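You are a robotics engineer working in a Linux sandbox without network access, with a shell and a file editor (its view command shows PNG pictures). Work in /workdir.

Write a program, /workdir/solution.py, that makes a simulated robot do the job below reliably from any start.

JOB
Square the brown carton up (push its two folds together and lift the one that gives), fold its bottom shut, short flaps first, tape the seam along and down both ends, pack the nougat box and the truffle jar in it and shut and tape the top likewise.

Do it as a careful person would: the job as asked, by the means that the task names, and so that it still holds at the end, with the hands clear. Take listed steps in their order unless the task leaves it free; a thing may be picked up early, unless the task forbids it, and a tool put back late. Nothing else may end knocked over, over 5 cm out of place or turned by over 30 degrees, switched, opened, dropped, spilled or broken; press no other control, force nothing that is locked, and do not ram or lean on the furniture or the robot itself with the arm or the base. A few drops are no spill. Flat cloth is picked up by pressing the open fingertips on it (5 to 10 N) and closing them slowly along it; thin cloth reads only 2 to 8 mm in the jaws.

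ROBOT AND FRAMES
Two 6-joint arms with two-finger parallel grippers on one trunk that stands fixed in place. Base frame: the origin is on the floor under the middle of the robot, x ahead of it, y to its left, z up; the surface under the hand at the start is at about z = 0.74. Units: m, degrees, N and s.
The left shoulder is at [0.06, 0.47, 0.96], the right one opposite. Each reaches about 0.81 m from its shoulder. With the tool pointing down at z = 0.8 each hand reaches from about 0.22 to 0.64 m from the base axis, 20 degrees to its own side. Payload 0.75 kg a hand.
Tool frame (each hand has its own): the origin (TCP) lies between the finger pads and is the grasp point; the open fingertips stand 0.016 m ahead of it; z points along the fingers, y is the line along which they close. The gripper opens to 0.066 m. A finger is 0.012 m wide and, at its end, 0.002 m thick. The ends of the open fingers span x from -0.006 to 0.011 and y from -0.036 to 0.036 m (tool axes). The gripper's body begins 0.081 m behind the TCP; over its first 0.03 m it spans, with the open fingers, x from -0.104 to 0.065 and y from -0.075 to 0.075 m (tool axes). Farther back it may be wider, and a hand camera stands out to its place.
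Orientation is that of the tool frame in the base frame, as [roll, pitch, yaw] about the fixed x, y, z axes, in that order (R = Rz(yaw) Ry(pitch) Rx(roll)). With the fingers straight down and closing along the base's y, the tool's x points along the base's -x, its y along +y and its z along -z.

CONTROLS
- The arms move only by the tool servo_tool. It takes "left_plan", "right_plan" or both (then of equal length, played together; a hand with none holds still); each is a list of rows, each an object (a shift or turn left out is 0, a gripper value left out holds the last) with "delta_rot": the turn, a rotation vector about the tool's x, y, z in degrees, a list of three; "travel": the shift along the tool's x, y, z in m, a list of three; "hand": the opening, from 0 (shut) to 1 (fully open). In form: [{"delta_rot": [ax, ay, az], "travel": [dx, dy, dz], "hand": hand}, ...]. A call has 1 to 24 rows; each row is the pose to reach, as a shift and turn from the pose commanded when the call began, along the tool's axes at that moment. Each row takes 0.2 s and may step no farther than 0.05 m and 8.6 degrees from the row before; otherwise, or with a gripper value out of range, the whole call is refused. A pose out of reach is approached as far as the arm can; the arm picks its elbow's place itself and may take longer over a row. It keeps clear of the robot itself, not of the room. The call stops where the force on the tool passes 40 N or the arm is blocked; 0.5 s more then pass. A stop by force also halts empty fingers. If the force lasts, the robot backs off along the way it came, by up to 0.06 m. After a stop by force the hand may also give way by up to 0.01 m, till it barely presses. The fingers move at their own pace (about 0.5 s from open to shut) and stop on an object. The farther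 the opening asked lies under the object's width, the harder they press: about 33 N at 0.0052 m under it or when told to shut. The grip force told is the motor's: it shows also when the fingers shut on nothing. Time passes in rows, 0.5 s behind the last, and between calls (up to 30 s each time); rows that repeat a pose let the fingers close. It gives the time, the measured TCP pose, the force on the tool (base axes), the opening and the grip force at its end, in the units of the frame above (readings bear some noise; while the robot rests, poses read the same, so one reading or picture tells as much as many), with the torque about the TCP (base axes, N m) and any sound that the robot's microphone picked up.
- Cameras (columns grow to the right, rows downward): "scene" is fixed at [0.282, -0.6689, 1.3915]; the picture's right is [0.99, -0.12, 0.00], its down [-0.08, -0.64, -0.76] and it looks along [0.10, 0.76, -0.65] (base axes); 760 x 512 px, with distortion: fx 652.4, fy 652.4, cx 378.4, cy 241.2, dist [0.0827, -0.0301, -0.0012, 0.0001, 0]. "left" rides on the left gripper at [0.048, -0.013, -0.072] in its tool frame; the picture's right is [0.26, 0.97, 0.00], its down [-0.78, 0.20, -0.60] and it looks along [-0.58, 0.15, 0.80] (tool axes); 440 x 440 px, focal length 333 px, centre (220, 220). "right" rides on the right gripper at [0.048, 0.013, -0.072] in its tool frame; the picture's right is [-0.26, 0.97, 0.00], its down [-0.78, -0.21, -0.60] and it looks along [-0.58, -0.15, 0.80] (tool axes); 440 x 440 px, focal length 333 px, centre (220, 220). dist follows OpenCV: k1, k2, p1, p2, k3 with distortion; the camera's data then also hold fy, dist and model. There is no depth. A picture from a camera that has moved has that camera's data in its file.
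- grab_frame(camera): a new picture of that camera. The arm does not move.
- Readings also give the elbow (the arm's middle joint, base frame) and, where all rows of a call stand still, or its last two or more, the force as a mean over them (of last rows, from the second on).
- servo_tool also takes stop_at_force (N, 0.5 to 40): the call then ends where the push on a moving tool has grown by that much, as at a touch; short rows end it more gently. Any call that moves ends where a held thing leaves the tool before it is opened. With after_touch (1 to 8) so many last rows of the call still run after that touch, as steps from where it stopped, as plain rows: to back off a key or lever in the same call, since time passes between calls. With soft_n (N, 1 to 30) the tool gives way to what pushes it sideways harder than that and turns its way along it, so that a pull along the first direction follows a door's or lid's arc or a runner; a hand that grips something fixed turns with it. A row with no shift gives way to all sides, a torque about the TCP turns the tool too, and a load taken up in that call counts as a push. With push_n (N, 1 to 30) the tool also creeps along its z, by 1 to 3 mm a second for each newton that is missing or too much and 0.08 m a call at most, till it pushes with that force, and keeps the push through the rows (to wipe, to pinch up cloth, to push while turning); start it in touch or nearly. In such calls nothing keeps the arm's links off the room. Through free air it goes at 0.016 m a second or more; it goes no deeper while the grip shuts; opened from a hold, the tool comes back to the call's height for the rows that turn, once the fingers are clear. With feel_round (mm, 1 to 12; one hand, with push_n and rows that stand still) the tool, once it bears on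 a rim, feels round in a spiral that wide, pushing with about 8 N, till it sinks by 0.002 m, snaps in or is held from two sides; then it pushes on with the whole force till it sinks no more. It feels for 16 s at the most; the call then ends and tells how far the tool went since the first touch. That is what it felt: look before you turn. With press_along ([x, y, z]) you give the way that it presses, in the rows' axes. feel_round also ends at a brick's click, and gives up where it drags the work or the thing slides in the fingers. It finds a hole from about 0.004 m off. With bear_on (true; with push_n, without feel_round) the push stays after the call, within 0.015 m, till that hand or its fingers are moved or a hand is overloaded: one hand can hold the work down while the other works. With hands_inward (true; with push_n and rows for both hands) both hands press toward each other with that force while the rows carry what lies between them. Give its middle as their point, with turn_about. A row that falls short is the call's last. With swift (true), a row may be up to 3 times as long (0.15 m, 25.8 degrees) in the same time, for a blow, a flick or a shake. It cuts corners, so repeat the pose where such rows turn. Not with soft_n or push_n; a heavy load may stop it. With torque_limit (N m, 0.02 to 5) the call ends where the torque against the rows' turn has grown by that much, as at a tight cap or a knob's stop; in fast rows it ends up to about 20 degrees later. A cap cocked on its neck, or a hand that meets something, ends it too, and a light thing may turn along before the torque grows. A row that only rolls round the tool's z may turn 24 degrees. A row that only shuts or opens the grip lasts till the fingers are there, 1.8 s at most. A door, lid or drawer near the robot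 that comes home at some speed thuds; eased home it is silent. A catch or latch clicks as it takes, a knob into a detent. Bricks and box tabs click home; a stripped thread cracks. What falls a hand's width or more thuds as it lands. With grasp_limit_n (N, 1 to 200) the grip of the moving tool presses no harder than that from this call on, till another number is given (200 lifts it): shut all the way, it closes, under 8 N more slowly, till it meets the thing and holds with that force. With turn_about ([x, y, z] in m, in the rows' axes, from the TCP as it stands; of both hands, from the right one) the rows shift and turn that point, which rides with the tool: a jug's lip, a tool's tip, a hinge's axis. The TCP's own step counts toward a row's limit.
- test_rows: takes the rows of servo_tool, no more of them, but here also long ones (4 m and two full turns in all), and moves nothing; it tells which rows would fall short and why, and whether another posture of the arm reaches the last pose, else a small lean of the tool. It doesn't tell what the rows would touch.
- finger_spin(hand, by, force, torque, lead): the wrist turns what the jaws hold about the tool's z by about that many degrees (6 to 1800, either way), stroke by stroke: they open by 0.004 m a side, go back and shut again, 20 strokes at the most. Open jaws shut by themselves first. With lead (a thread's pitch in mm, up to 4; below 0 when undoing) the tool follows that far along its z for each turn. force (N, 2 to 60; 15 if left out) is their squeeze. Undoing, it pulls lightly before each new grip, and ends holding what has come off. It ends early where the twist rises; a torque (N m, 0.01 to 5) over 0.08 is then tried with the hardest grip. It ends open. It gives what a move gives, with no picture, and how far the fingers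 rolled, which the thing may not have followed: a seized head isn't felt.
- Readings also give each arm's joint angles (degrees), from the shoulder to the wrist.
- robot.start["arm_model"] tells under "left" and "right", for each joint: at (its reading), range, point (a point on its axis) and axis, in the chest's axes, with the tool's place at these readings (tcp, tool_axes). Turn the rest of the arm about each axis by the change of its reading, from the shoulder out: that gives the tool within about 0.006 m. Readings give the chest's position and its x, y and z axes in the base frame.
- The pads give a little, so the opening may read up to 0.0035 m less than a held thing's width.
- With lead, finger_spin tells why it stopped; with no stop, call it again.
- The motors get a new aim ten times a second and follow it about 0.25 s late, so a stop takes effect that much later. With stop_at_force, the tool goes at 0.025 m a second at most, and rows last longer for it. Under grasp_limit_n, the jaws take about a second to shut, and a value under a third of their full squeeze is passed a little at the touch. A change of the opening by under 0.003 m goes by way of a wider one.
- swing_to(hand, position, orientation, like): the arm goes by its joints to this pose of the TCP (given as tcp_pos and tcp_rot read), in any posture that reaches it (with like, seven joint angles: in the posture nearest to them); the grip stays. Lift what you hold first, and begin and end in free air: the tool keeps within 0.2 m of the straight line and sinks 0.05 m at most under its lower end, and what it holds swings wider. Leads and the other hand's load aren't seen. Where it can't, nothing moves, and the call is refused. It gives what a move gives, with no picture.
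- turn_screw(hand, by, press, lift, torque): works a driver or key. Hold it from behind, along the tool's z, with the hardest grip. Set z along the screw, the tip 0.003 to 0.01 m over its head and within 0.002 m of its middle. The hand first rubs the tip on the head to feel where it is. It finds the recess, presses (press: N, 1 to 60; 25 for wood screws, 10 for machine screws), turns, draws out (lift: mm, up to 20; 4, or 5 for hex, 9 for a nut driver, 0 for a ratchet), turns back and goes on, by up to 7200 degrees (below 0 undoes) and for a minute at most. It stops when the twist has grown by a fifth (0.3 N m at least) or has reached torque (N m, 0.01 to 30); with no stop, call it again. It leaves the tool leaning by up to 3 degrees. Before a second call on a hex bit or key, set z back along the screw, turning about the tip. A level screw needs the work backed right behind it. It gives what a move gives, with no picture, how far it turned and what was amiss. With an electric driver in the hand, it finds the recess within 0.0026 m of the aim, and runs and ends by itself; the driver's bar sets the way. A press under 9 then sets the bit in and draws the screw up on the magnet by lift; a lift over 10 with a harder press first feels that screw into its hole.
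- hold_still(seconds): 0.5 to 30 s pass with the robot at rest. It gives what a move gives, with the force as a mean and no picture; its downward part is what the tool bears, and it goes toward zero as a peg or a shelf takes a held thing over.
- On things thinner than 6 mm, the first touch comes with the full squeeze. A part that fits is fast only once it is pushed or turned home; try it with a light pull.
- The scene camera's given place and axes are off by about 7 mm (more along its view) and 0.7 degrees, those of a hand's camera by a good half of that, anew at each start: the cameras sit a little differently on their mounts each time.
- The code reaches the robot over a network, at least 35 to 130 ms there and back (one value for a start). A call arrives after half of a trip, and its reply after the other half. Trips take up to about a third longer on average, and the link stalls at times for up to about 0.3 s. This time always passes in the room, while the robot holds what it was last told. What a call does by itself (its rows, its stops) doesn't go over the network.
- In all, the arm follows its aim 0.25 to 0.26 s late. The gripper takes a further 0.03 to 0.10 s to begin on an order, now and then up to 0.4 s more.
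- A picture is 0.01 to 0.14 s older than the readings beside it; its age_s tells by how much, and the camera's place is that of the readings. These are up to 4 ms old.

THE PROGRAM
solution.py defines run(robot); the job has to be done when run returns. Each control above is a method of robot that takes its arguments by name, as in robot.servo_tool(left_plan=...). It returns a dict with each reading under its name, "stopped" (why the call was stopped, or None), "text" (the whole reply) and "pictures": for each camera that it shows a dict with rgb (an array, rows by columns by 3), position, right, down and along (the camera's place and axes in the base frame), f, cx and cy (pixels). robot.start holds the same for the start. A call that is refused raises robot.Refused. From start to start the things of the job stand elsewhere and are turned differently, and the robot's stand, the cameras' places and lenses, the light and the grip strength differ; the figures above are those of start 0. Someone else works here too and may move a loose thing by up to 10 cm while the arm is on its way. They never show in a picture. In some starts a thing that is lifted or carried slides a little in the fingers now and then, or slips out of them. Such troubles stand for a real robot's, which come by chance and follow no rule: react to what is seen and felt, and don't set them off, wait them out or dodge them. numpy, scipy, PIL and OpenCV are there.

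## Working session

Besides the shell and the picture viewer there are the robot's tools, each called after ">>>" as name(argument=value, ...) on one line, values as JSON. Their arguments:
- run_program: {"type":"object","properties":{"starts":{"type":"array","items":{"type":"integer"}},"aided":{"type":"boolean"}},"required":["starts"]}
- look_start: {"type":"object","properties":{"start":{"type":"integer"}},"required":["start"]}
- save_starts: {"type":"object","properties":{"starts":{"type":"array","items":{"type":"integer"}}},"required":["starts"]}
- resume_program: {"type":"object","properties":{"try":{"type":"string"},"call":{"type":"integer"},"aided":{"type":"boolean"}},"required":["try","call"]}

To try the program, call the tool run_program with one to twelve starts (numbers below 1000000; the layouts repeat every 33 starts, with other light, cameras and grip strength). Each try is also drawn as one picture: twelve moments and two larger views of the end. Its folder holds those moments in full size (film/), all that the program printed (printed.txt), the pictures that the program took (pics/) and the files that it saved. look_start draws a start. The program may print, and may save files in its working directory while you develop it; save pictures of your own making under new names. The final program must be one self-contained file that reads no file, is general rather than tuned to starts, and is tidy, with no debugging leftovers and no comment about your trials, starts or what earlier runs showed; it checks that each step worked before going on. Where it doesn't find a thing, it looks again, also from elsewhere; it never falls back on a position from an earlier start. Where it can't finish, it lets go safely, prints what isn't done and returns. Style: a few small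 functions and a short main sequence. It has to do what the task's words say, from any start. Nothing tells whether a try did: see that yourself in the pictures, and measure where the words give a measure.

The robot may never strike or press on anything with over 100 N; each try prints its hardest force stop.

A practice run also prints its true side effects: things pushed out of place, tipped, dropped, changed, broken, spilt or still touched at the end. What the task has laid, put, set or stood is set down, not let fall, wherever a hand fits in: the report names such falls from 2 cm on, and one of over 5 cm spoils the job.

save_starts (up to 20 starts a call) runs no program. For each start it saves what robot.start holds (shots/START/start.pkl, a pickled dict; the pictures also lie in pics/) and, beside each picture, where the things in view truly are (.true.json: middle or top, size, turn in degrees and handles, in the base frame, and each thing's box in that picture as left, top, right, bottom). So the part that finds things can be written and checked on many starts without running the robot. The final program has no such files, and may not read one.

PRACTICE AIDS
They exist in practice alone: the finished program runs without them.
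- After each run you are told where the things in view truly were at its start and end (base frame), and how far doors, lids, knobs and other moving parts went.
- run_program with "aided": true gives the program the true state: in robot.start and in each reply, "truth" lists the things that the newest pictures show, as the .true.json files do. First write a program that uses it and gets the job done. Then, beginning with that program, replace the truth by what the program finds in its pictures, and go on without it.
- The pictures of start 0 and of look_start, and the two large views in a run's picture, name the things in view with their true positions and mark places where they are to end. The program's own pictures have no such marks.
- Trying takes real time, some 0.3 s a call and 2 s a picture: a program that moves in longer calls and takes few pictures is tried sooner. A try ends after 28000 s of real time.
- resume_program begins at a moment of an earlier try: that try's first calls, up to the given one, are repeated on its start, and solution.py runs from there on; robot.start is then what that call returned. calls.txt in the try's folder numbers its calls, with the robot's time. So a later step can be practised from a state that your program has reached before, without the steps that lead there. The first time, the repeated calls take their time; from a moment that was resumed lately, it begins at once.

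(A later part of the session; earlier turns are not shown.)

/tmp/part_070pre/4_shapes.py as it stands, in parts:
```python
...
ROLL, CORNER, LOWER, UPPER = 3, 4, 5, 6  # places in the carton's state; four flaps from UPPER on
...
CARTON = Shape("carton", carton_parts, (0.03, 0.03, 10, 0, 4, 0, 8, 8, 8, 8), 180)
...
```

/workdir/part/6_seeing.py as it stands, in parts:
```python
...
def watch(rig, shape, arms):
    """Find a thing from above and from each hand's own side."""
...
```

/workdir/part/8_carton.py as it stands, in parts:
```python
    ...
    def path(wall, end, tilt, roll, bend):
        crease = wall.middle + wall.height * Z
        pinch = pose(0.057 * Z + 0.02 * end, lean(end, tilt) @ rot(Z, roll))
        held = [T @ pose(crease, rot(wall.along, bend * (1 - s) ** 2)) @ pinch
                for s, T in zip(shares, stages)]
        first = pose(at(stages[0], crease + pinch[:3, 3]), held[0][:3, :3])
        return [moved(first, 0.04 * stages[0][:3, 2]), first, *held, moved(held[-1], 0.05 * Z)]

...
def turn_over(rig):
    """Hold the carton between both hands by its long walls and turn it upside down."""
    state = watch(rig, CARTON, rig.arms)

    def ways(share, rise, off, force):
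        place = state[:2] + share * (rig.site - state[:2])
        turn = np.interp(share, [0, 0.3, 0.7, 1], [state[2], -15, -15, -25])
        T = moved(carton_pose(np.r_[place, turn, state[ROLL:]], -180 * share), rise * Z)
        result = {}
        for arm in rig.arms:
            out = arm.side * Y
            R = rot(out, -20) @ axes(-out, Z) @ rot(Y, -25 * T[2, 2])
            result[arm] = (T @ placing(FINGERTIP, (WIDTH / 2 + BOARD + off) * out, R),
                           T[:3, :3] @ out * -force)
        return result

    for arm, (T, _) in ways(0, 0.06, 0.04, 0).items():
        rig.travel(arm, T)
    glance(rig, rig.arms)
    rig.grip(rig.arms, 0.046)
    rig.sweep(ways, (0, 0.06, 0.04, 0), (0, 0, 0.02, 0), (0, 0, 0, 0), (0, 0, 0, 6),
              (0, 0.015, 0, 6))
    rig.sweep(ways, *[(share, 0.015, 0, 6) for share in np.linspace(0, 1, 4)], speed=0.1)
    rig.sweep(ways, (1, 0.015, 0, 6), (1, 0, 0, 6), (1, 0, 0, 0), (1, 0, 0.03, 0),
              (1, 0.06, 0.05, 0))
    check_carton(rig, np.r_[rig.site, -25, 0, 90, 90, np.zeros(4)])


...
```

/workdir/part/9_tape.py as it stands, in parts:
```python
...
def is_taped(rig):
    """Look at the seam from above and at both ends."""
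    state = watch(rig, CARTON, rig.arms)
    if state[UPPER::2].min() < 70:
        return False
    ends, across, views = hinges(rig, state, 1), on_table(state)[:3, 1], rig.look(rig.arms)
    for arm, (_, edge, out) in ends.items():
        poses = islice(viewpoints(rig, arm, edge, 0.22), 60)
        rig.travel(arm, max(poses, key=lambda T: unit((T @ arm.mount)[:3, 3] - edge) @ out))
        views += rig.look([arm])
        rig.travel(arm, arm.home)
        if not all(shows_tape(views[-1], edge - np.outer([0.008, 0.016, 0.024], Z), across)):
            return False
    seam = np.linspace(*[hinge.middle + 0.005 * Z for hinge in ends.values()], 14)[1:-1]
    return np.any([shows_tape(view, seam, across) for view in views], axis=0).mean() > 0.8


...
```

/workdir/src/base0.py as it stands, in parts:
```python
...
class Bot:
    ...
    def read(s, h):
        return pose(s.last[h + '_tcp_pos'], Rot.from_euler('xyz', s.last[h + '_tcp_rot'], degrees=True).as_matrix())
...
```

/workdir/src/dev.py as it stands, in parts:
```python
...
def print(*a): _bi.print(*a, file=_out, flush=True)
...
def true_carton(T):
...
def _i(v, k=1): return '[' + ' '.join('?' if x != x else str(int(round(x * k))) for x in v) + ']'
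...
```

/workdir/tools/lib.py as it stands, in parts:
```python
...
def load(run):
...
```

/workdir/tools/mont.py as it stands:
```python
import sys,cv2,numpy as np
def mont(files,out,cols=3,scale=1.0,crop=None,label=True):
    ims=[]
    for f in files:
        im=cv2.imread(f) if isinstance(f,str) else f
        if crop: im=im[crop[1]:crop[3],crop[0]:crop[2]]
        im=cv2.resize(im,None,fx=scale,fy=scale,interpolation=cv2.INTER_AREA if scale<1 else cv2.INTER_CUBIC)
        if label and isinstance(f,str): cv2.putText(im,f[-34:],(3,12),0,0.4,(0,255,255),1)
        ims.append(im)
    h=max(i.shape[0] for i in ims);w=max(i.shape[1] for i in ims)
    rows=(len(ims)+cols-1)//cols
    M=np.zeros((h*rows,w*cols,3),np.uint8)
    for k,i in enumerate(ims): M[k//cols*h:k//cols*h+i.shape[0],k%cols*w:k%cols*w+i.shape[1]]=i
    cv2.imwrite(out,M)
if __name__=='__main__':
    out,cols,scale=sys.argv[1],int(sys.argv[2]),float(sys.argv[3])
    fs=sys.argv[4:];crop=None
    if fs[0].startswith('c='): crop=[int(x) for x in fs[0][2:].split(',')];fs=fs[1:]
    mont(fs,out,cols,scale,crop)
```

```bash
cd /workdir; cat > tools/flapbad.py <<'EOF'
exec(open('/workdir/tools/lib.py').read())
ims=[]
for run in sorted(glob.glob('/workdir/runs/0[56]*')):
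    if not os.path.exists(run+'/log.pkl') or run.split('/')[-1]<'055': continue
    L=pickle.load(open(run+'/log.pkl','rb'))
    for e in L:
        if 'fits' not in e or not e['truth']: continue
        name,guess,st,score,k=e['fits'][-1]
        if name!='carton' or st[3]!=0 or score<.8: continue
        c=true_carton(e['truth'])
        if not c: continue
        fl=c[2][:4] if c[0][2,2]>0 else c[2][4:]
        key='/'.join(s.split(':')[0] for s in e['stack'] if s.split(':')[0] not in('works','watch','find','look','<listcomp>','check_carton'))+(' top' if st[5] else ' bot')
        if np.abs(np.sort(guess[6::2])-np.sort(fl[::2])).max()>18:
            print(run[-11:],e['n'],key,_i(e['fits'][0][1][6:]),_i(e['fits'][0][2][6:]),f"{e['fits'][0][3]:.3f}",_i(guess[6:]),_i(st[6:]),f'{score:.3f}',_i(fl))
EOF
OMP_NUM_THREADS=1 python3 tools/flapbad.py 2>&1 | grep -v Warn
```

```text
058_start24 301 fold_short_flaps/check_flaps bot [-2 83 2 83] [0 86 0 86] 0.972 [90 86 0 86] [91 89 0 89] 0.977 [0 83 0 82]
058_start24 308 turn_for_taping/lead bot [91 89 0 89] [94 84 0 92] 0.979 [94 84 0 92] [94 84 0 95] 0.979 [0 83 0 82]
059_start24 319 fold_short_flaps/check_flaps bot [-2 83 2 83] [-1 86 1 86] 0.969 [90 86 1 86] [93 89 1 90] 0.974 [0 82 1 82]
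059_start24 326 turn_for_taping/lead bot [93 89 1 90] [97 84 1 93] 0.972 [97 84 1 93] [97 84 1 97] 0.971 [0 82 1 82]
067_start16 282 fold_short_flaps/check_flaps bot [-2 83 2 83] [-1 85 0 83] 0.961 [90 85 0 83] [93 86 0 83] 0.966 [-1 83 -1 82]
067_start16 289 turn_for_taping/lead bot [93 86 0 83] [95 82 0 86] 0.964 [95 82 0 86] [95 83 0 89] 0.964 [-1 83 -1 82]
067_start21 334 turn_for_taping/lead bot [-3 85 0 85] [-2 87 0 86] 0.957 [90 87 0 86] [92 89 0 86] 0.962 [-2 82 -1 88]
067_start22 307 fold_short_flaps/check_flaps bot [-2 83 2 83] [-3 83 0 85] 0.966 [90 83 0 85] [93 82 0 86] 0.974 [-1 82 -1 82]
067_start22 314 turn_for_taping/lead bot [93 82 0 86] [93 82 0 87] 0.973 [93 82 0 87] [93 82 0 87] 0.973 [-1 82 -1 82]
069_start49 291 turn_for_taping/lead bot [-1 83 -2 84] [-2 83 -1 85] 0.963 [90 83 -1 85] [93 83 -1 84] 0.969 [-1 83 -2 83]
069_start55 285 fold_short_flaps/check_flaps bot [-2 83 2 83] [-3 85 -1 85] 0.957 [90 85 -1 85] [92 86 -1 85] 0.962 [-2 83 -2 82]
069_start55 292 turn_for_taping/lead bot [92 86 -1 85] [92 87 -1 86] 0.961 [92 87 -1 86] [92 88 -1 87] 0.961 [-2 83 -2 82]
069_start57 304 turn_for_taping/lead bot [0 87 1 85] [-1 84 1 85] 0.958 [90 84 1 85] [94 84 1 85] 0.963 [0 83 0 83]
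```

```bash
cd /workdir; python3 - <<'EOF'
import re
def sub(f,a,b):
    s=open(f).read();assert s.count(a)==1,(f,a,s.count(a));open(f,'w').write(s.replace(a,b))
sub('part/9_tape.py',"if state[UPPER::2].min() < 70:","if state[UPPER::2].max() < 70:")
sub('part/8_carton.py','''turn it upside down."""
    state = watch(rig, CARTON, rig.arms)
''','''turn it upside down."""
    state = watch(rig, CARTON, rig.arms)
    state[UPPER:] = 90
''')
sub('part/8_carton.py',"Hold the carton between both hands by its long walls","Hold the taped carton between both hands by its long walls")
EOF
tools/mk.sh final; cat part/1_geometry.py part/2_arm.py
```

```text
1510 solution.py
23:21:51
"""Square a flat carton up, tape its bottom, pack it and tape its top.

The hand cameras find every thing by fitting a solid model to its coloured outline. The flat
carton also serves to calibrate both arms. Forces come from aiming the soft joints past a contact.
Lengths are in m, angles in degrees and forces in N.
"""
from collections import namedtuple
from functools import partial
from itertools import islice, product

import cv2
import numpy as np
from scipy.spatial.transform import Rotation

X, Y, Z = np.eye(3)
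TABLE = 0.74


class Trouble(Exception):
    """A step did not work."""


# ---------------------------------------------------------------- geometry

def unit(v):
    return np.asarray(v, float) / np.linalg.norm(v)


def sin(degrees):
    return np.sin(np.radians(degrees))


def cos(degrees):
    return np.cos(np.radians(degrees))


def wrap(angle, period=360):
    return (angle + period / 2) % period - period / 2


def heading(v):
    return np.degrees(np.arctan2(v[1], v[0]))


def rot(axis, degrees=1):
    return cv2.Rodrigues(np.radians(degrees) * np.asarray(axis, float))[0]


def turn_of(R):
    return Rotation.from_matrix(R[:3, :3]).as_rotvec(degrees=True)


def axes(z, x):
    """The rotation with this z axis whose x axis is nearest to x."""
    y = unit(np.cross(z, x))
    return np.column_stack([np.cross(y, unit(z)), y, unit(z)])


def lean(out, tilt):
    """Fingers down, the hand leaning toward a level direction, its camera on that side."""
    return axes(-cos(tilt) * Z - sin(tilt) * out, cos(tilt) * out - sin(tilt) * Z)


def pose(position, R=np.eye(3)):
    T = np.eye(4)
    T[:3, :3], T[:3, 3] = R, position
    return T


def at(T, point):
    return np.asarray(point) @ T[:3, :3].T + T[:3, 3]


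def moved(T, shift):
    return pose(T[:3, 3] + shift, T[:3, :3])


def placing(point, place, R):
    """The pose with this rotation that brings one of its own points to a place."""
    return pose(place - R @ point, R)


def blend(A, B, share):
    turn = turn_of(A[:3, :3].T @ B[:3, :3])
    return pose(A[:3, 3] + share * (B - A)[:3, 3], A[:3, :3] @ rot(turn, share))


def apart(A, B):
    """Distance and angle between two poses."""
    return np.linalg.norm([(B - A)[:3, 3], turn_of(A[:3, :3].T @ B[:3, :3])], axis=1)


def between(poses, step=(0.02, 5)):
    """Poses at most one step apart along the straight pieces through these."""
    dense = [poses[0]]
    for A, B in zip(poses, poses[1:]):
        dense += [blend(A, B, s) for s in np.linspace(0, 1, 2 + int(max(apart(A, B) / step)))[1:]]
    return dense


# ---------------------------------------------------------------- arms

UPPER_ARM, FOREARM, WRIST_TO_TCP = np.array([0.06, 0, 0.3]), 0.3, 0.1997
USEFUL_RANGE = np.array([[-175, 175], [-104, 70], [18, 178], [-175, 175], [6, 126], [-175, 175]])
GIVE = np.degrees(1 / np.array([70, 250, 220, 55, 100, 15]))  # degrees per N m from outside
SAG = np.array([0, 0.131, 0.102, 0.6, 0.36, 2.5])  # degrees per N m of the arm's own weight
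DRY_FRICTION = np.array([0.1, 0.278, 0.047, 0.2, 0.2, 0.19])  # degrees of lag
LOAD_FRICTION = np.array([0, 0.06, 0.092, 0, 0, 0])  # degrees of lag per N m
FINGERTIP, OPEN = 0.016 * Z, 0.066
MOUNTS = {"left": pose([0.0484, -0.0128, -0.0727], rot([-31.16, -23.965, 72.425])),
          "right": pose([0.0484, 0.0128, -0.0727], rot([-25.675, -33.36, 100.79]))}
# Balls (x, y, z, radius) that fill the hand behind the fingers, in the tool frame.
HAND = np.array([[0, -0.055, -0.095, 0.025], [0, 0.055, -0.095, 0.025], [0.05, 0, -0.09, 0.022],
                 [-0.075, 0, -0.11, 0.033], [0, 0, -0.13, 0.045], [0, 0, -0.2, 0.045]])


class Arm:
    """One arm's kinematics, calibration and softness."""

    def __init__(self, name, side):
        self.name, self.side = name, side
        self.shoulder = np.array([0.06, 0.47 * side, 0.96])
        self.home = pose([0.3, 0.46 * side, 1.04], lean(-X, 0))
        self.offsets = np.zeros(6)  # true minus motor joint angles
        self.mount = MOUNTS[name]  # the camera in the tool frame
        self.contact = FINGERTIP  # where pushes act, in the tool frame
        self.hold(None)
        self.opening = self.gap = OPEN  # asked and measured
        self.read = self.aim = self.goal = None  # poses: by the motors, commanded, wanted
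        self.push = self.lead = self.lag = self.posture = self.table_colour = None

    def hold(self, thing, weight=0, balls=((0, 0, 0, 0),)):
        """Note what the hand holds: its weight and balls that fill it, the heavy one first."""
        self.held, self.weight, self.load = thing, weight, np.array(balls)

    def chain(self, q):
        """The tool pose, and a point and the axis of each joint."""
        frames = [rot(Z, q[0])]
        for axis, angle in zip((Y, Y, Z, Y, Z), q[1:]):
            frames.append(frames[-1] @ rot(axis, angle))
        elbow = self.shoulder + frames[1] @ UPPER_ARM
        wrist = elbow + FOREARM * frames[2][:, 2]
        points = np.array([self.shoulder, self.shoulder, elbow, wrist, wrist, wrist])
        hinges = np.array([R[:, i] for R, i in zip(frames, (2, 1, 1, 2, 1, 2))])
        return pose(wrist + WRIST_TO_TCP * frames[5][:, 2], frames[5]), points, hinges

    def joints(self, T):
        """Joint angles for a tool pose, elbow up; out of reach, those of the stretched arm."""
        wrist = at(T, -WRIST_TO_TCP * Z) - self.shoulder
        a, b, d = np.linalg.norm(UPPER_ARM), FOREARM, np.linalg.norm(wrist)
        corners = np.array([a * a + d * d - b * b, b * b + d * d - a * a]) / [2 * a * d, 2 * b * d]
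        upper, fore = np.degrees(np.arccos(np.clip(corners, -1, 1)))
        tilt = heading([wrist[2], np.hypot(*wrist[:2])])
        shoulder = tilt - upper - heading(UPPER_ARM[::-2])
        M = (rot(Z, heading(wrist)) @ rot(Y, tilt + fore)).T @ T[:3, :3]
        return np.array([heading(wrist), shoulder, tilt + fore - shoulder, heading(M[:, 2]),
                         heading([M[2, 2], np.hypot(*M[:2, 2])]), heading(M[2] * [-1, 1, 0])])

    def ease(self, poses):
        """The least play that any joint has left along a path; below 0 it cannot be followed."""
        q = np.array([self.joints(T) for T in between(poses)])
        return -100 if np.any(np.abs(np.diff(q, axis=0)) > 45) else self.play(q)

    def play(self, q):
        motors = q - self.offsets
        return min((motors - USEFUL_RANGE[:, 0]).min(), (USEFUL_RANGE[:, 1] - motors).min())

    def tool(self):
        """Where the tool truly is."""
        return self.chain(self.joints(self.read) + self.offsets)[0]

    def balls(self, T):
        """Balls that fill the two fingertips, the rest of the hand, its load and the forearm."""
        elbow, wrist = self.chain(self.joints(T))[1][2:4]
        fingers = [[0.002, side * (self.opening / 2 + out), z, radius]
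                   for out, z, radius in ((0.002, 0.01, 0.007), (0.012, -0.035, 0.018))
                   for side in (-1, 1)]
        balls = np.vstack([fingers, HAND, self.load])
        balls[:, :3] = at(T, balls[:, :3])
        return np.vstack([balls, np.linspace(np.r_[elbow, 0.04], np.r_[wrist, 0.04], 6)])

    def facing(self, target, R, distance):
        """The tool pose that shows a point between and above the fingers."""
        return placing(at(self.mount, distance * unit([0, -0.17, 1])), target, R)

    def aim_for(self, T, push):
        """The next pose to command, so that the tool comes to T and pushes with this force."""
        q = self.joints(T)
        _, points, hinges = self.chain(q)

        def torque(point, force, count=6):
            return np.cross(hinges, point - points) @ force * (np.arange(6) < count)

        elbow, wrist = points[2:4]
        own = (torque(0.3 * self.shoulder + 0.7 * elbow, -7.8 * Z, 2)
               + torque(0.4 * elbow + 0.6 * wrist, -7.4 * Z, 3)
               + torque(at(T, -0.125 * Z), -8.8 * Z) + torque(at(T, [-0.07, 0, -0.12]), -1.2 * Z))
        outer = (torque(at(T, self.load[0, :3]), -self.weight * Z)
                 + torque(at(T, self.contact), -push))
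        lead = q - GIVE * outer
        self.lead, self.lag = lead, np.clip(self.lag + (lead - self.lead) / 0.1, -1, 1)
        self.goal, self.push = T, push
        friction = self.lag * (DRY_FRICTION + LOAD_FRICTION * np.abs(own + outer))
        return self.chain(lead - SAG * own + friction - self.offsets)[0]
```

>>> run_program(starts=[112,113,114,115,116,117,118,119,120,121,122,123])

```text
start 112: the program ran to its end; ended at 1746 s after 763 calls; force stops 0; side effects: none; picture: runs/071_start112/film.png
truly, at the start (base frame, m): nougat box middle [0.408, 0.182, 0.757], turned 118.0 degrees; brown carton inside top [0.37, -0.068, 0.813], turned -111.0 degrees; truffle jar middle [0.315, -0.356, 0.776], turned 167.0 degrees; brown carton back top flap middle [0.442, -0.246, 0.751], turned to 0.0 degrees (shut 90.0, open 0.0); brown carton back wall middle [0.361, -0.215, 0.751], turned to 178.0 degrees (shut 90.0, open 0.0); brown carton back bottom flap middle [0.28, -0.184, 0.751], turned to 0.0 degrees (shut 90.0, open 0.0); brown carton front top flap middle [0.492, -0.115, 0.742], turned to 0.0 degrees (shut 90.0, open 0.0); brown carton left bottom flap middle [0.345, -0.027, 0.748], turned to 0.0 degrees (shut 90.0, open 0.0); brown carton left top flap middle [0.499, -0.086, 0.748], turned to 0.0 degrees (shut 90.0, open 0.0); red tape gun middle [0.455, -0.506, 0.769], turned -13.0 degrees; brown carton front bottom flap middle [0.331, -0.053, 0.742], turned to 0.0 degrees (shut 90.0, open 0.0); brown carton left wall middle [0.422, -0.056, 0.748], turned to 2.0 degrees (shut 90.0, open 0.0); leaflet middle [0.666, -0.051, 0.873], turned -92.0 degrees
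truly, at the end (base frame, m): brown carton middle [0.355, -0.091, 0.792], turned 156.0 degrees; red tape gun middle [0.458, -0.503, 0.769], turned -14.0 degrees
truly, parts that move: brown carton back top flap turns from 90 (shut) to 0 (open) degrees: 0 at the start, -108.3 to 90.4 on the way, 90.3 at the end; brown carton back wall turns from 90 (shut) to 0 (open) degrees: 178 at the start, 45 to 178 on the way, 90.2 at the end; brown carton back bottom flap turns from 90 (shut) to 0 (open) degrees: 0 at the start, -11.3 to 90.4 on the way, 90 at the end; brown carton front top flap turns from 90 (shut) to 0 (open) degrees: 0 at the start, -110.7 to 90.4 on the way, 90.2 at the end; brown carton left bottom flap turns from 90 (shut) to 0 (open) degrees: 0 at the start, -1.2 to 138.6 on the way, 89.7 at the end; brown carton left top flap turns from 90 (shut) to 0 (open) degrees: 0 at the start, -0.5 to 140.6 on the way, 90 at the end; brown carton front bottom flap turns from 90 (shut) to 0 (open) degrees: 0 at the start, -0.5 to 90.4 on the way, 90 at the end; brown carton left wall turns from 90 (shut) to 0 (open) degrees: 2 at the start, 2 to 135 on the way, 89.8 at the end
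While moving the truffle jar aside: the truffle jar is no longer where it was.
While packing the nougat box: the nougat box slipped out of the fingers.

start 113: the program ran to its end; ended at 1538 s after 695 calls; force stops 0; side effects: none; picture: runs/071_start113/film.png
truly, at the start (base frame, m): brown carton middle [0.455, 0.02, 0.742], turned -90.0 degrees; nougat box middle [0.456, 0.289, 0.757], turned 119.0 degrees; brown carton inside top [0.41, 0.02, 0.813], turned -90.0 degrees; truffle jar middle [0.421, -0.276, 0.776], turned -121.0 degrees; brown carton left bottom flap middle [0.373, 0.05, 0.748], turned to 0.0 degrees (shut 90.0, open 0.0); brown carton back bottom flap middle [0.369, -0.12, 0.751], turned to 0.0 degrees (shut 90.0, open 0.0); brown carton right bottom flap middle [0.373, -0.15, 0.744], turned to -0.0 degrees (shut 90.0, open 0.0); brown carton front bottom flap middle [0.369, 0.02, 0.742], turned to 0.0 degrees (shut 90.0, open 0.0); brown carton back wall middle [0.455, -0.12, 0.751], turned to 178.0 degrees (shut 90.0, open 0.0); brown carton left wall middle [0.455, 0.05, 0.748], turned to 2.0 degrees (shut 90.0, open 0.0); brown carton right wall middle [0.455, -0.15, 0.744], turned to 2.0 degrees (shut 90.0, open 0.0); brown carton back top flap middle [0.541, -0.12, 0.751], turned to 0.0 degrees (shut 90.0, open 0.0); brown carton left top flap middle [0.537, 0.05, 0.748], turned to 0.0 degrees (shut 90.0, open 0.0); brown carton right top flap middle [0.537, -0.15, 0.744], turned to -0.0 degrees (shut 90.0, open 0.0); brown carton front top flap middle [0.541, 0.02, 0.742], turned to 0.0 degrees (shut 90.0, open 0.0); red tape gun middle [0.489, -0.416, 0.769], turned 10.0 degrees
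truly, at the end (base frame, m): brown carton middle [0.356, -0.092, 0.792], turned 157.0 degrees; red tape gun middle [0.489, -0.416, 0.769], turned 9.0 degrees; brown carton front top flap middle [0.369, -0.059, 0.843], turned to 90.3 degrees (shut 90.0, open 0.0)
truly, parts that move: brown carton left bottom flap turns from 90 (shut) to 0 (open) degrees: 0 at the start, 0 to 138.8 on the way, 89.7 at the end; brown carton back bottom flap turns from 90 (shut) to 0 (open) degrees: 0 at the start, -12.9 to 90.4 on the way, 90 at the end; brown carton right bottom flap turns from 90 (shut) to 0 (open) degrees: -0 at the start, -0 to 138.3 on the way, 89.7 at the end; brown carton front bottom flap turns from 90 (shut) to 0 (open) degrees: 0 at the start, -1.5 to 90.4 on the way, 90 at the end; brown carton back wall turns from 90 (shut) to 0 (open) degrees: 178 at the start, 45 to 178 on the way, 90.1 at the end; brown carton left wall turns from 90 (shut) to 0 (open) degrees: 2 at the start, 2 to 135 on the way, 89.9 at the end; brown carton right wall turns from 90 (shut) to 0 (open) degrees: 2 at the start, 2 to 135 on the way, 89.9 at the end; brown carton back top flap turns from 90 (shut) to 0 (open) degrees: 0 at the start, -106.3 to 90.4 on the way, 90.3 at the end

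start 114: the program ran to its end; ended at 1602 s after 714 calls; force stops 0; side effects: none; picture: runs/071_start114/film.png
truly, at the start (base frame, m): brown carton middle [0.497, 0.022, 0.742], turned -114.0 degrees; nougat box middle [0.524, 0.26, 0.757], turned 122.0 degrees; brown carton inside top [0.456, 0.04, 0.813], turned -114.0 degrees; truffle jar middle [0.368, -0.279, 0.776], turned -144.0 degrees; brown carton back bottom flap middle [0.36, -0.07, 0.751], turned to 0.0 degrees (shut 90.0, open 0.0); brown carton back wall middle [0.439, -0.106, 0.751], turned to 178.0 degrees (shut 90.0, open 0.0); brown carton front bottom flap middle [0.418, 0.058, 0.742], turned to 0.0 degrees (shut 90.0, open 0.0); brown carton left bottom flap middle [0.434, 0.083, 0.748], turned to 0.0 degrees (shut 90.0, open 0.0); brown carton back top flap middle [0.517, -0.141, 0.751], turned to 0.0 degrees (shut 90.0, open 0.0); brown carton left wall middle [0.509, 0.049, 0.748], turned to 2.0 degrees (shut 90.0, open 0.0); brown carton front top flap middle [0.575, -0.014, 0.742], turned to 0.0 degrees (shut 90.0, open 0.0)
truly, at the end (base frame, m): brown carton middle [0.354, -0.102, 0.792], turned 158.0 degrees; red tape gun middle [0.493, -0.417, 0.769], turned 3.0 degrees; brown carton front top flap middle [0.368, -0.069, 0.843], turned to 90.3 degrees (shut 90.0, open 0.0)
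truly, parts that move: brown carton back bottom flap turns from 90 (shut) to 0 (open) degrees: 0 at the start, -12.6 to 90.4 on the way, 90 at the end; brown carton back wall turns from 90 (shut) to 0 (open) degrees: 178 at the start, 45 to 178 on the way, 90.3 at the end; brown carton front bottom flap turns from 90 (shut) to 0 (open) degrees: 0 at the start, -1.5 to 90.4 on the way, 90 at the end; brown carton left bottom flap turns from 90 (shut) to 0 (open) degrees: 0 at the start, 0 to 138.9 on the way, 89.7 at the end; brown carton back top flap turns from 90 (shut) to 0 (open) degrees: 0 at the start, -108 to 90.4 on the way, 90.3 at the end; brown carton left wall turns from 90 (shut) to 0 (open) degrees: 2 at the start, 2 to 135 on the way, 89.7 at the end; brown carton front top flap turns from 90 (shut) to 0 (open) degrees: 0 at the start, -111 to 90.4 on the way, 90.3 at the end; brown carton left top flap turns from 90 (shut) to 0 (open) degrees: 0 at the start, 0 to 141.1 on the way, 90 at the end
While moving the truffle jar aside: the truffle jar is no longer where it was.

start 115: the program ran to its end; ended at 1725 s after 756 calls; force stops 0; side effects: none; picture: runs/071_start115/film.png
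truly, at the start (base frame, m): brown carton middle [0.434, 0.159, 0.742], turned -95.0 degrees; nougat box middle [0.471, 0.322, 0.757], turned 14.0 degrees; brown carton inside top [0.389, 0.163, 0.813], turned -95.0 degrees; truffle jar middle [0.392, -0.125, 0.776], turned -143.0 degrees; brown carton back bottom flap middle [0.337, 0.027, 0.751], turned to 0.0 degrees (shut 90.0, open 0.0); brown carton back wall middle [0.423, 0.02, 0.751], turned to 178.0 degrees (shut 90.0, open 0.0); brown carton back top flap middle [0.509, 0.013, 0.751], turned to 0.0 degrees (shut 90.0, open 0.0); brown carton front bottom flap middle [0.348, 0.166, 0.742], turned to 0.0 degrees (shut 90.0, open 0.0); brown carton left bottom flap middle [0.354, 0.196, 0.748], turned to 0.0 degrees (shut 90.0, open 0.0); brown carton left wall middle [0.436, 0.189, 0.748], turned to 2.0 degrees (shut 90.0, open 0.0); brown carton front top flap middle [0.52, 0.152, 0.742], turned to 0.0 degrees (shut 90.0, open 0.0); brown carton left top flap middle [0.518, 0.183, 0.748], turned to 0.0 degrees (shut 90.0, open 0.0); red tape gun middle [0.463, -0.297, 0.769], turned 23.0 degrees
truly, at the end (base frame, m): brown carton middle [0.351, -0.087, 0.792], turned 156.0 degrees; red tape gun middle [0.464, -0.3, 0.769], turned 22.0 degrees
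truly, parts that move: brown carton back bottom flap turns from 90 (shut) to 0 (open) degrees: 0 at the start, -11.8 to 90.4 on the way, 90 at the end; brown carton back wall turns from 90 (shut) to 0 (open) degrees: 178 at the start, 45 to 178 on the way, 90.3 at the end; brown carton back top flap turns from 90 (shut) to 0 (open) degrees: 0 at the start, -108 to 90.5 on the way, 90.3 at the end; brown carton front bottom flap turns from 90 (shut) to 0 (open) degrees: 0 at the start, -0.6 to 90.4 on the way, 90 at the end; brown carton left bottom flap turns from 90 (shut) to 0 (open) degrees: 0 at the start, 0 to 138.4 on the way, 89.7 at the end; brown carton left wall turns from 90 (shut) to 0 (open) degrees: 2 at the start, 2 to 135 on the way, 89.7 at the end; brown carton front top flap turns from 90 (shut) to 0 (open) degrees: 0 at the start, -110.7 to 90.5 on the way, 90.3 at the end; brown carton left top flap turns from 90 (shut) to 0 (open) degrees: 0 at the start, 0 to 140.8 on the way, 90 at the end
While moving the nougat box aside: the nougat box slipped out of the fingers.
While taping the bottom: the tape gun slipped out of the fingers.

start 116: the program ran to its end; ended at 1529 s after 692 calls; force stops 0; side effects: none; picture: runs/071_start116/film.png
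truly, at the start (base frame, m): brown carton middle [0.442, -0.046, 0.742], turned -63.0 degrees; nougat box middle [0.325, 0.174, 0.757], turned 11.0 degrees; brown carton inside top [0.403, -0.066, 0.813], turned -63.0 degrees; truffle jar middle [0.366, -0.317, 0.776], turned 104.0 degrees; brown carton front bottom flap middle [0.365, -0.085, 0.742], turned to 0.0 degrees (shut 90.0, open 0.0); brown carton left bottom flap middle [0.355, -0.056, 0.748], turned to 0.0 degrees (shut 90.0, open 0.0); brown carton back bottom flap middle [0.428, -0.21, 0.751], turned to 0.0 degrees (shut 90.0, open 0.0); brown carton left wall middle [0.429, -0.019, 0.748], turned to 2.0 degrees (shut 90.0, open 0.0); brown carton right bottom flap middle [0.446, -0.235, 0.744], turned to -0.0 degrees (shut 90.0, open 0.0); brown carton back wall middle [0.505, -0.171, 0.751], turned to 178.0 degrees (shut 90.0, open 0.0); brown carton left top flap middle [0.502, 0.018, 0.748], turned to 0.0 degrees (shut 90.0, open 0.0); brown carton right wall middle [0.519, -0.198, 0.744], turned to 2.0 degrees (shut 90.0, open 0.0); brown carton front top flap middle [0.519, -0.007, 0.742], turned to 0.0 degrees (shut 90.0, open 0.0); brown carton back top flap middle [0.583, -0.132, 0.751], turned to 0.0 degrees (shut 90.0, open 0.0); brown carton right top flap middle [0.593, -0.161, 0.744], turned to -0.0 degrees (shut 90.0, open 0.0)
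truly, at the end (base frame, m): brown carton middle [0.348, -0.094, 0.792], turned 156.0 degrees; red tape gun middle [0.471, -0.486, 0.769], turned 24.0 degrees
truly, parts that move: brown carton front bottom flap turns from 90 (shut) to 0 (open) degrees: 0 at the start, -1.2 to 90.4 on the way, 90 at the end; brown carton left bottom flap turns from 90 (shut) to 0 (open) degrees: 0 at the start, 0 to 138.3 on the way, 89.7 at the end; brown carton back bottom flap turns from 90 (shut) to 0 (open) degrees: 0 at the start, -11.6 to 90.4 on the way, 90 at the end; brown carton left wall turns from 90 (shut) to 0 (open) degrees: 2 at the start, 2 to 135 on the way, 89.5 at the end; brown carton right bottom flap turns from 90 (shut) to 0 (open) degrees: -0 at the start, -0 to 138.5 on the way, 89.7 at the end; brown carton back wall turns from 90 (shut) to 0 (open) degrees: 178 at the start, 45 to 178 on the way, 90.5 at the end; brown carton left top flap turns from 90 (shut) to 0 (open) degrees: 0 at the start, 0 to 140.8 on the way, 90 at the end; brown carton right wall turns from 90 (shut) to 0 (open) degrees: 2 at the start, 2 to 135 on the way, 89.5 at the end

start 117: the program ran to its end; ended at 1158 s after 543 calls; force stops 0; side effects: none; picture: runs/071_start117/film.png
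truly, at the start (base frame, m): brown carton middle [0.423, -0.018, 0.742], turned -100.0 degrees; nougat box middle [0.325, 0.279, 0.757], turned 73.0 degrees; brown carton inside top [0.379, -0.01, 0.813], turned -100.0 degrees; truffle jar middle [0.339, -0.288, 0.776], turned 175.0 degrees; brown carton back bottom flap middle [0.314, -0.14, 0.751], turned to 0.0 degrees (shut 90.0, open 0.0); brown carton right bottom flap middle [0.312, -0.171, 0.744], turned to -0.0 degrees (shut 90.0, open 0.0); brown carton left bottom flap middle [0.347, 0.026, 0.748], turned to 0.0 degrees (shut 90.0, open 0.0); brown carton front bottom flap middle [0.338, -0.003, 0.742], turned to 0.0 degrees (shut 90.0, open 0.0); brown carton back wall middle [0.399, -0.155, 0.751], turned to 178.0 degrees (shut 90.0, open 0.0); brown carton right wall middle [0.393, -0.185, 0.744], turned to 2.0 degrees (shut 90.0, open 0.0); brown carton left wall middle [0.428, 0.012, 0.748], turned to 2.0 degrees (shut 90.0, open 0.0); brown carton back top flap middle [0.484, -0.171, 0.751], turned to 0.0 degrees (shut 90.0, open 0.0); brown carton right top flap middle [0.474, -0.2, 0.744], turned to -0.0 degrees (shut 90.0, open 0.0); brown carton left top flap middle [0.509, -0.002, 0.748], turned to 0.0 degrees (shut 90.0, open 0.0); brown carton front top flap middle [0.508, -0.033, 0.742], turned to 0.0 degrees (shut 90.0, open 0.0)
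truly, at the end (base frame, m): brown carton middle [0.342, -0.096, 0.792], turned 158.0 degrees; nougat box middle [0.359, -0.051, 0.764], turned -25.0 degrees; brown carton inside top [0.37, -0.03, 0.748], turned 158.0 degrees; truffle jar middle [0.41, -0.58, 0.776], turned 35.0 degrees; red tape gun middle [0.569, -0.475, 0.769], turned -20.0 degrees; brown carton right top flap middle [0.275, 0.01, 0.875], turned to -0.0 degrees (shut 90.0, open 0.0); brown carton back top flap middle [0.408, 0.066, 0.86], turned to -60.7 degrees (shut 90.0, open 0.0)
truly, parts that move: brown carton back bottom flap turns from 90 (shut) to 0 (open) degrees: 0 at the start, -12.8 to 90.4 on the way, 90.1 at the end; brown carton right bottom flap turns from 90 (shut) to 0 (open) degrees: -0 at the start, -0 to 138.5 on the way, 89.9 at the end; brown carton left bottom flap turns from 90 (shut) to 0 (open) degrees: 0 at the start, 0 to 138.7 on the way, 89.9 at the end; brown carton front bottom flap turns from 90 (shut) to 0 (open) degrees: 0 at the start, -1.5 to 90.4 on the way, 90.2 at the end; brown carton back wall turns from 90 (shut) to 0 (open) degrees: 178 at the start, 45 to 178 on the way, 90.5 at the end; brown carton right wall turns from 90 (shut) to 0 (open) degrees: 2 at the start, 2 to 135 on the way, 89.5 at the end; brown carton left wall turns from 90 (shut) to 0 (open) degrees: 2 at the start, 2 to 135 on the way, 89.5 at the end; brown carton back top flap turns from 90 (shut) to 0 (open) degrees: 0 at the start, -106.6 to 3.2 on the way, -60.7 at the end
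While packing the truffle jar: the truffle jar is no longer where it was.
While backing off: a move fell short.
While backing off: a move fell short.
While backing off: a move fell short.
While backing off: a move fell short.
Not done: packing the truffle jar, folding the short top flaps, folding the long top flaps, taping the top, putting the tape gun back

start 118: the program ran to its end; ended at 1540 s after 693 calls; force stops 0; side effects: none; picture: runs/071_start118/film.png
truly, at the start (base frame, m): brown carton middle [0.478, 0.065, 0.742], turned -102.0 degrees; nougat box middle [0.469, 0.273, 0.757], turned -144.0 degrees; brown carton inside top [0.435, 0.074, 0.813], turned -102.0 degrees; truffle jar middle [0.457, -0.254, 0.776], turned 3.0 degrees; brown carton back bottom flap middle [0.365, -0.054, 0.751], turned to 0.0 degrees (shut 90.0, open 0.0); brown carton back wall middle [0.449, -0.072, 0.751], turned to 178.0 degrees (shut 90.0, open 0.0); brown carton back top flap middle [0.533, -0.09, 0.751], turned to 0.0 degrees (shut 90.0, open 0.0); brown carton front bottom flap middle [0.394, 0.083, 0.742], turned to 0.0 degrees (shut 90.0, open 0.0); brown carton left bottom flap middle [0.404, 0.112, 0.748], turned to 0.0 degrees (shut 90.0, open 0.0); brown carton left wall middle [0.485, 0.094, 0.748], turned to 2.0 degrees (shut 90.0, open 0.0); brown carton front top flap middle [0.563, 0.047, 0.742], turned to 0.0 degrees (shut 90.0, open 0.0); brown carton left top flap middle [0.565, 0.077, 0.748], turned to 0.0 degrees (shut 90.0, open 0.0)
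truly, at the end (base frame, m): brown carton middle [0.359, -0.087, 0.792], turned 157.0 degrees; red tape gun middle [0.536, -0.414, 0.769], turned 18.0 degrees
truly, parts that move: brown carton back bottom flap turns from 90 (shut) to 0 (open) degrees: 0 at the start, -11.8 to 90.4 on the way, 90.1 at the end; brown carton back wall turns from 90 (shut) to 0 (open) degrees: 178 at the start, 45 to 178 on the way, 90.3 at the end; brown carton back top flap turns from 90 (shut) to 0 (open) degrees: 0 at the start, -106.9 to 90.4 on the way, 90.3 at the end; brown carton front bottom flap turns from 90 (shut) to 0 (open) degrees: 0 at the start, -0.2 to 90.4 on the way, 90 at the end; brown carton left bottom flap turns from 90 (shut) to 0 (open) degrees: 0 at the start, 0 to 138.5 on the way, 89.7 at the end; brown carton left wall turns from 90 (shut) to 0 (open) degrees: 2 at the start, 2 to 135 on the way, 89.7 at the end; brown carton front top flap turns from 90 (shut) to 0 (open) degrees: 0 at the start, -109.5 to 90.4 on the way, 90.3 at the end; brown carton left top flap turns from 90 (shut) to 0 (open) degrees: 0 at the start, 0 to 140.6 on the way, 90 at the end

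start 119: the program ran to its end; ended at 1702 s after 737 calls; force stops 0; side effects: none; picture: runs/071_start119/film.png
truly, at the start (base frame, m): brown carton middle [0.36, 0.046, 0.742], turned -71.0 degrees; nougat box middle [0.548, 0.319, 0.757], turned -113.0 degrees; brown carton inside top [0.318, 0.031, 0.813], turned -71.0 degrees; truffle jar middle [0.497, -0.188, 0.776], turned 98.0 degrees; brown carton left top flap middle [0.428, 0.101, 0.748], turned to 0.0 degrees (shut 90.0, open 0.0); brown carton back bottom flap middle [0.325, -0.115, 0.751], turned to 0.0 degrees (shut 90.0, open 0.0); brown carton left wall middle [0.35, 0.074, 0.748], turned to 2.0 degrees (shut 90.0, open 0.0); brown carton front top flap middle [0.441, 0.074, 0.742], turned to 0.0 degrees (shut 90.0, open 0.0); brown carton front bottom flap middle [0.278, 0.017, 0.742], turned to 0.0 degrees (shut 90.0, open 0.0); brown carton back wall middle [0.407, -0.086, 0.751], turned to 178.0 degrees (shut 90.0, open 0.0); brown carton left bottom flap middle [0.272, 0.046, 0.748], turned to 0.0 degrees (shut 90.0, open 0.0); brown carton back top flap middle [0.488, -0.058, 0.751], turned to 0.0 degrees (shut 90.0, open 0.0); red tape gun middle [0.447, -0.306, 0.769], turned 4.0 degrees
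truly, at the end (base frame, m): brown carton middle [0.346, -0.095, 0.792], turned 157.0 degrees; red tape gun middle [0.448, -0.309, 0.769], turned 3.0 degrees
truly, parts that move: brown carton left top flap turns from 90 (shut) to 0 (open) degrees: 0 at the start, 0 to 140.3 on the way, 90 at the end; brown carton back bottom flap turns from 90 (shut) to 0 (open) degrees: 0 at the start, -12.5 to 90.4 on the way, 90 at the end; brown carton left wall turns from 90 (shut) to 0 (open) degrees: 2 at the start, 2 to 135 on the way, 89.7 at the end; brown carton front top flap turns from 90 (shut) to 0 (open) degrees: 0 at the start, -111.2 to 90.4 on the way, 90.3 at the end; brown carton front bottom flap turns from 90 (shut) to 0 (open) degrees: 0 at the start, -1.5 to 90.4 on the way, 90 at the end; brown carton back wall turns from 90 (shut) to 0 (open) degrees: 178 at the start, 45 to 178 on the way, 90.3 at the end; brown carton left bottom flap turns from 90 (shut) to 0 (open) degrees: 0 at the start, 0 to 138.4 on the way, 89.7 at the end; brown carton back top flap turns from 90 (shut) to 0 (open) degrees: 0 at the start, -107.2 to 90.5 on the way, 90.3 at the end
While moving the nougat box aside: the nougat box slipped out of the fingers.
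While packing the nougat box: the nougat box is no longer where it was.

start 120: the program ran to its end; ended at 1616 s after 723 calls; force stops 0; side effects: none; picture: runs/071_start120/film.png
truly, at the start (base frame, m): brown carton middle [0.344, 0.094, 0.742], turned -94.0 degrees; nougat box middle [0.395, 0.375, 0.757], turned -117.0 degrees; brown carton inside top [0.299, 0.097, 0.813], turned -94.0 degrees; truffle jar middle [0.343, -0.231, 0.776], turned -116.0 degrees; brown carton back wall middle [0.334, -0.046, 0.751], turned to 178.0 degrees (shut 90.0, open 0.0); brown carton back top flap middle [0.42, -0.052, 0.751], turned to 0.0 degrees (shut 90.0, open 0.0); brown carton back bottom flap middle [0.248, -0.04, 0.751], turned to 0.0 degrees (shut 90.0, open 0.0); brown carton front top flap middle [0.43, 0.088, 0.742], turned to 0.0 degrees (shut 90.0, open 0.0); brown carton left wall middle [0.346, 0.124, 0.748], turned to 2.0 degrees (shut 90.0, open 0.0); brown carton front bottom flap middle [0.257, 0.1, 0.742], turned to 0.0 degrees (shut 90.0, open 0.0); brown carton left top flap middle [0.428, 0.118, 0.748], turned to 0.0 degrees (shut 90.0, open 0.0); brown carton left bottom flap middle [0.263, 0.129, 0.748], turned to 0.0 degrees (shut 90.0, open 0.0); red tape gun middle [0.423, -0.411, 0.769], turned 24.0 degrees; leaflet middle [0.744, 0.051, 0.873], turned -71.0 degrees; white wine bottle middle [0.837, 0.47, 0.89], turned -99.0 degrees
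truly, at the end (base frame, m): brown carton middle [0.347, -0.094, 0.792], turned 157.0 degrees; red tape gun middle [0.417, -0.411, 0.769], turned 24.0 degrees
truly, parts that move: brown carton back wall turns from 90 (shut) to 0 (open) degrees: 178 at the start, 45 to 178 on the way, 90.2 at the end; brown carton back top flap turns from 90 (shut) to 0 (open) degrees: 0 at the start, -107.9 to 90.4 on the way, 90.3 at the end; brown carton back bottom flap turns from 90 (shut) to 0 (open) degrees: 0 at the start, -13 to 90.4 on the way, 90 at the end; brown carton front top flap turns from 90 (shut) to 0 (open) degrees: 0 at the start, -111.4 to 90.4 on the way, 90.3 at the end; brown carton left wall turns from 90 (shut) to 0 (open) degrees: 2 at the start, 2 to 135 on the way, 89.8 at the end; brown carton front bottom flap turns from 90 (shut) to 0 (open) degrees: 0 at the start, -1.9 to 90.4 on the way, 90 at the end; brown carton left top flap turns from 90 (shut) to 0 (open) degrees: 0 at the start, 0 to 140.3 on the way, 90 at the end; brown carton left bottom flap turns from 90 (shut) to 0 (open) degrees: 0 at the start, 0 to 138.5 on the way, 89.7 at the end
While packing the truffle jar: the truffle jar slipped out of the fingers.

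start 121: the program ran to its end; ended at 1595 s after 694 calls; force stops 0; side effects: none; picture: runs/071_start121/film.png
truly, at the start (base frame, m): brown carton middle [0.445, 0.116, 0.742], turned -71.0 degrees; nougat box middle [0.411, 0.352, 0.757], turned -63.0 degrees; brown carton inside top [0.403, 0.102, 0.813], turned -71.0 degrees; truffle jar middle [0.352, -0.162, 0.776], turned -125.0 degrees; brown carton back bottom flap middle [0.408, -0.044, 0.751], turned to 0.0 degrees (shut 90.0, open 0.0); brown carton back wall middle [0.49, -0.017, 0.751], turned to 178.0 degrees (shut 90.0, open 0.0); brown carton front bottom flap middle [0.364, 0.088, 0.742], turned to 0.0 degrees (shut 90.0, open 0.0); brown carton left bottom flap middle [0.358, 0.118, 0.748], turned to 0.0 degrees (shut 90.0, open 0.0); brown carton left wall middle [0.436, 0.145, 0.748], turned to 2.0 degrees (shut 90.0, open 0.0); brown carton back top flap middle [0.572, 0.011, 0.751], turned to 0.0 degrees (shut 90.0, open 0.0); red tape gun middle [0.423, -0.292, 0.769], turned 4.0 degrees; brown carton left top flap middle [0.514, 0.171, 0.748], turned to 0.0 degrees (shut 90.0, open 0.0); brown carton front top flap middle [0.527, 0.144, 0.742], turned to 0.0 degrees (shut 90.0, open 0.0)
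truly, at the end (base frame, m): brown carton middle [0.35, -0.091, 0.792], turned 157.0 degrees; red tape gun middle [0.423, -0.293, 0.769], turned 3.0 degrees
truly, parts that move: brown carton back bottom flap turns from 90 (shut) to 0 (open) degrees: 0 at the start, -11.1 to 90.4 on the way, 90 at the end; brown carton back wall turns from 90 (shut) to 0 (open) degrees: 178 at the start, 45 to 178 on the way, 90.3 at the end; brown carton front bottom flap turns from 90 (shut) to 0 (open) degrees: 0 at the start, -1.5 to 90.4 on the way, 90 at the end; brown carton left bottom flap turns from 90 (shut) to 0 (open) degrees: 0 at the start, 0 to 138.4 on the way, 89.7 at the end; brown carton left wall turns from 90 (shut) to 0 (open) degrees: 2 at the start, 2 to 135 on the way, 89.7 at the end; brown carton back top flap turns from 90 (shut) to 0 (open) degrees: 0 at the start, -110.4 to 90.4 on the way, 90.3 at the end; brown carton left top flap turns from 90 (shut) to 0 (open) degrees: 0 at the start, 0 to 140.6 on the way, 90 at the end; brown carton front top flap turns from 90 (shut) to 0 (open) degrees: 0 at the start, -112.1 to 90.4 on the way, 90.3 at the end

start 122: the program ran to its end; ended at 1608 s after 692 calls; force stops 0; side effects: none; picture: runs/071_start122/film.png
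truly, at the start (base frame, m): brown carton middle [0.446, 0.091, 0.742], turned -86.0 degrees; nougat box middle [0.528, 0.405, 0.757], turned -125.0 degrees; brown carton inside top [0.401, 0.088, 0.813], turned -86.0 degrees; truffle jar middle [0.514, -0.182, 0.776], turned 17.0 degrees; brown carton left bottom flap middle [0.361, 0.116, 0.748], turned to 0.0 degrees (shut 90.0, open 0.0); brown carton left wall middle [0.444, 0.121, 0.748], turned to 2.0 degrees (shut 90.0, open 0.0); brown carton front bottom flap middle [0.359, 0.085, 0.742], turned to 0.0 degrees (shut 90.0, open 0.0); brown carton left top flap middle [0.526, 0.126, 0.748], turned to 0.0 degrees (shut 90.0, open 0.0); brown carton front top flap middle [0.532, 0.096, 0.742], turned to 0.0 degrees (shut 90.0, open 0.0); red tape gun middle [0.54, -0.32, 0.769], turned -8.0 degrees; brown carton back bottom flap middle [0.368, -0.054, 0.751], turned to 0.0 degrees (shut 90.0, open 0.0); brown carton back wall middle [0.454, -0.049, 0.751], turned to 178.0 degrees (shut 90.0, open 0.0)
truly, at the end (base frame, m): brown carton middle [0.363, -0.096, 0.792], turned 158.0 degrees; red tape gun middle [0.546, -0.326, 0.769], turned -10.0 degrees
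truly, parts that move: brown carton left bottom flap turns from 90 (shut) to 0 (open) degrees: 0 at the start, 0 to 138.4 on the way, 89.7 at the end; brown carton left wall turns from 90 (shut) to 0 (open) degrees: 2 at the start, 2 to 135 on the way, 89.7 at the end; brown carton front bottom flap turns from 90 (shut) to 0 (open) degrees: 0 at the start, -1.6 to 90.4 on the way, 90 at the end; brown carton left top flap turns from 90 (shut) to 0 (open) degrees: 0 at the start, 0 to 141 on the way, 90 at the end; brown carton front top flap turns from 90 (shut) to 0 (open) degrees: 0 at the start, -111.2 to 90.4 on the way, 90.3 at the end; brown carton back bottom flap turns from 90 (shut) to 0 (open) degrees: 0 at the start, -13.4 to 90.4 on the way, 90 at the end; brown carton back wall turns from 90 (shut) to 0 (open) degrees: 178 at the start, 45 to 178 on the way, 90.3 at the end; brown carton right bottom flap turns from 90 (shut) to 0 (open) degrees: -0 at the start, -0 to 138.7 on the way, 89.7 at the end

start 123: the program ran to its end; ended at 1583 s after 703 calls; force stops 0; side effects: none; picture: runs/071_start123/film.png
truly, at the start (base frame, m): brown carton middle [0.361, 0.145, 0.742], turned -13.0 degrees; nougat box middle [0.394, 0.418, 0.757], turned -79.0 degrees; brown carton inside top [0.352, 0.102, 0.813], turned -13.0 degrees; truffle jar middle [0.371, -0.068, 0.776], turned -92.0 degrees; brown carton front bottom flap middle [0.343, 0.061, 0.742], turned to 0.0 degrees (shut 90.0, open 0.0); brown carton left bottom flap middle [0.314, 0.071, 0.748], turned to 0.0 degrees (shut 90.0, open 0.0); brown carton back bottom flap middle [0.479, 0.031, 0.751], turned to 0.0 degrees (shut 90.0, open 0.0); brown carton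 left wall middle [0.332, 0.152, 0.748], turned to 2.0 degrees (shut 90.0, open 0.0); brown carton back wall middle [0.498, 0.115, 0.751], turned to 178.0 degrees (shut 90.0, open 0.0); brown carton left top flap middle [0.35, 0.232, 0.748], turned to 0.0 degrees (shut 90.0, open 0.0); brown carton front top flap middle [0.38, 0.23, 0.742], turned to 0.0 degrees (shut 90.0, open 0.0); brown carton back top flap middle [0.517, 0.199, 0.751], turned to 0.0 degrees (shut 90.0, open 0.0); red tape gun middle [0.514, -0.241, 0.769], turned 20.0 degrees
truly, at the end (base frame, m): brown carton middle [0.35, -0.096, 0.792], turned 158.0 degrees; red tape gun middle [0.515, -0.243, 0.769], turned 19.0 degrees; brown carton front top flap middle [0.363, -0.063, 0.843], turned to 90.3 degrees (shut 90.0, open 0.0)
truly, parts that move: brown carton front bottom flap turns from 90 (shut) to 0 (open) degrees: 0 at the start, -1.5 to 90.4 on the way, 90 at the end; brown carton left bottom flap turns from 90 (shut) to 0 (open) degrees: 0 at the start, 0 to 138.5 on the way, 89.7 at the end; brown carton back bottom flap turns from 90 (shut) to 0 (open) degrees: 0 at the start, -11.8 to 90.4 on the way, 90 at the end; brown carton left wall turns from 90 (shut) to 0 (open) degrees: 2 at the start, 2 to 135 on the way, 89.5 at the end; brown carton back wall turns from 90 (shut) to 0 (open) degrees: 178 at the start, 45 to 178 on the way, 90.5 at the end; brown carton left top flap turns from 90 (shut) to 0 (open) degrees: 0 at the start, 0 to 140.6 on the way, 90 at the end; brown carton front top flap turns from 90 (shut) to 0 (open) degrees: 0 at the start, -112 to 90.4 on the way, 90.3 at the end; brown carton back top flap turns from 90 (shut) to 0 (open) degrees: 0 at the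 start, -106.3 to 90.4 on the way, 90.3 at the end
```

```bash
cd /workdir; cp solution.py final_v2.py; tail -42 runs/071_start117/calls.txt | cut -c1-170; F=$(ls runs/071_start117/pics/*.png | sort -t/ -k4 -n | tail -4); for f in $F; do python3 -c "
import json,sys;d=json.load(open('${f%.png}.json'));print('$f',d.get('position'),d.get('along'))"; done; python3 tools/mont.py view/a.jpg 4 0.7 $F
```

```text
502 1100.1 s grab_frame
503 1101.1 s servo_tool
504 1106.6 s servo_tool
505 1112.1 s servo_tool
506 1114.5 s servo_tool
507 1115.6 s hold_still
508 1115.7 s grab_frame
509 1121.3 s servo_tool
510 1126.7 s servo_tool
511 1127.5 s servo_tool
512 1128.6 s hold_still
513 1128.7 s grab_frame
514 1129.7 s swing_to
515 1130.5 s swing_to
516 1131.3 s servo_tool
517 1133.3 s servo_tool
518 1134.1 s servo_tool
519 1136.1 s servo_tool
520 1136.9 s swing_to
521 1137.7 s swing_to
522 1138.5 s swing_to
523 1139.3 s swing_to
524 1140.1 s servo_tool
525 1142.1 s servo_tool
526 1142.9 s servo_tool
527 1143.7 s servo_tool
528 1144.5 s swing_to
529 1145.3 s swing_to
530 1146.1 s swing_to
531 1146.9 s swing_to
532 1147.7 s servo_tool
533 1149.8 s servo_tool
534 1150.5 s servo_tool
535 1151.3 s servo_tool
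536 1152.2 s swing_to
537 1153.0 s swing_to
538 1153.8 s swing_to
539 1154.5 s swing_to
540 1155.3 s servo_tool
541 1156.7 s servo_tool
542 1157.5 s swing_to
543 1158.4 s swing_to
runs/071_start117/pics/552_right.png [0.2874, -0.2688, 1.0892] [0.2775, 0.7087, -0.6486]
runs/071_start117/pics/557_right.png [0.2365, -0.7834, 1.0752] [0.2607, 0.7286, -0.6335]
runs/071_start117/pics/563_right.png [0.3778, -0.5045, 0.9157] [-0.6239, -0.4491, -0.6396]
runs/071_start117/pics/568_right.png [0.3965, -0.6434, 1.1609] [-0.1194, 0.3737, -0.9199]
```

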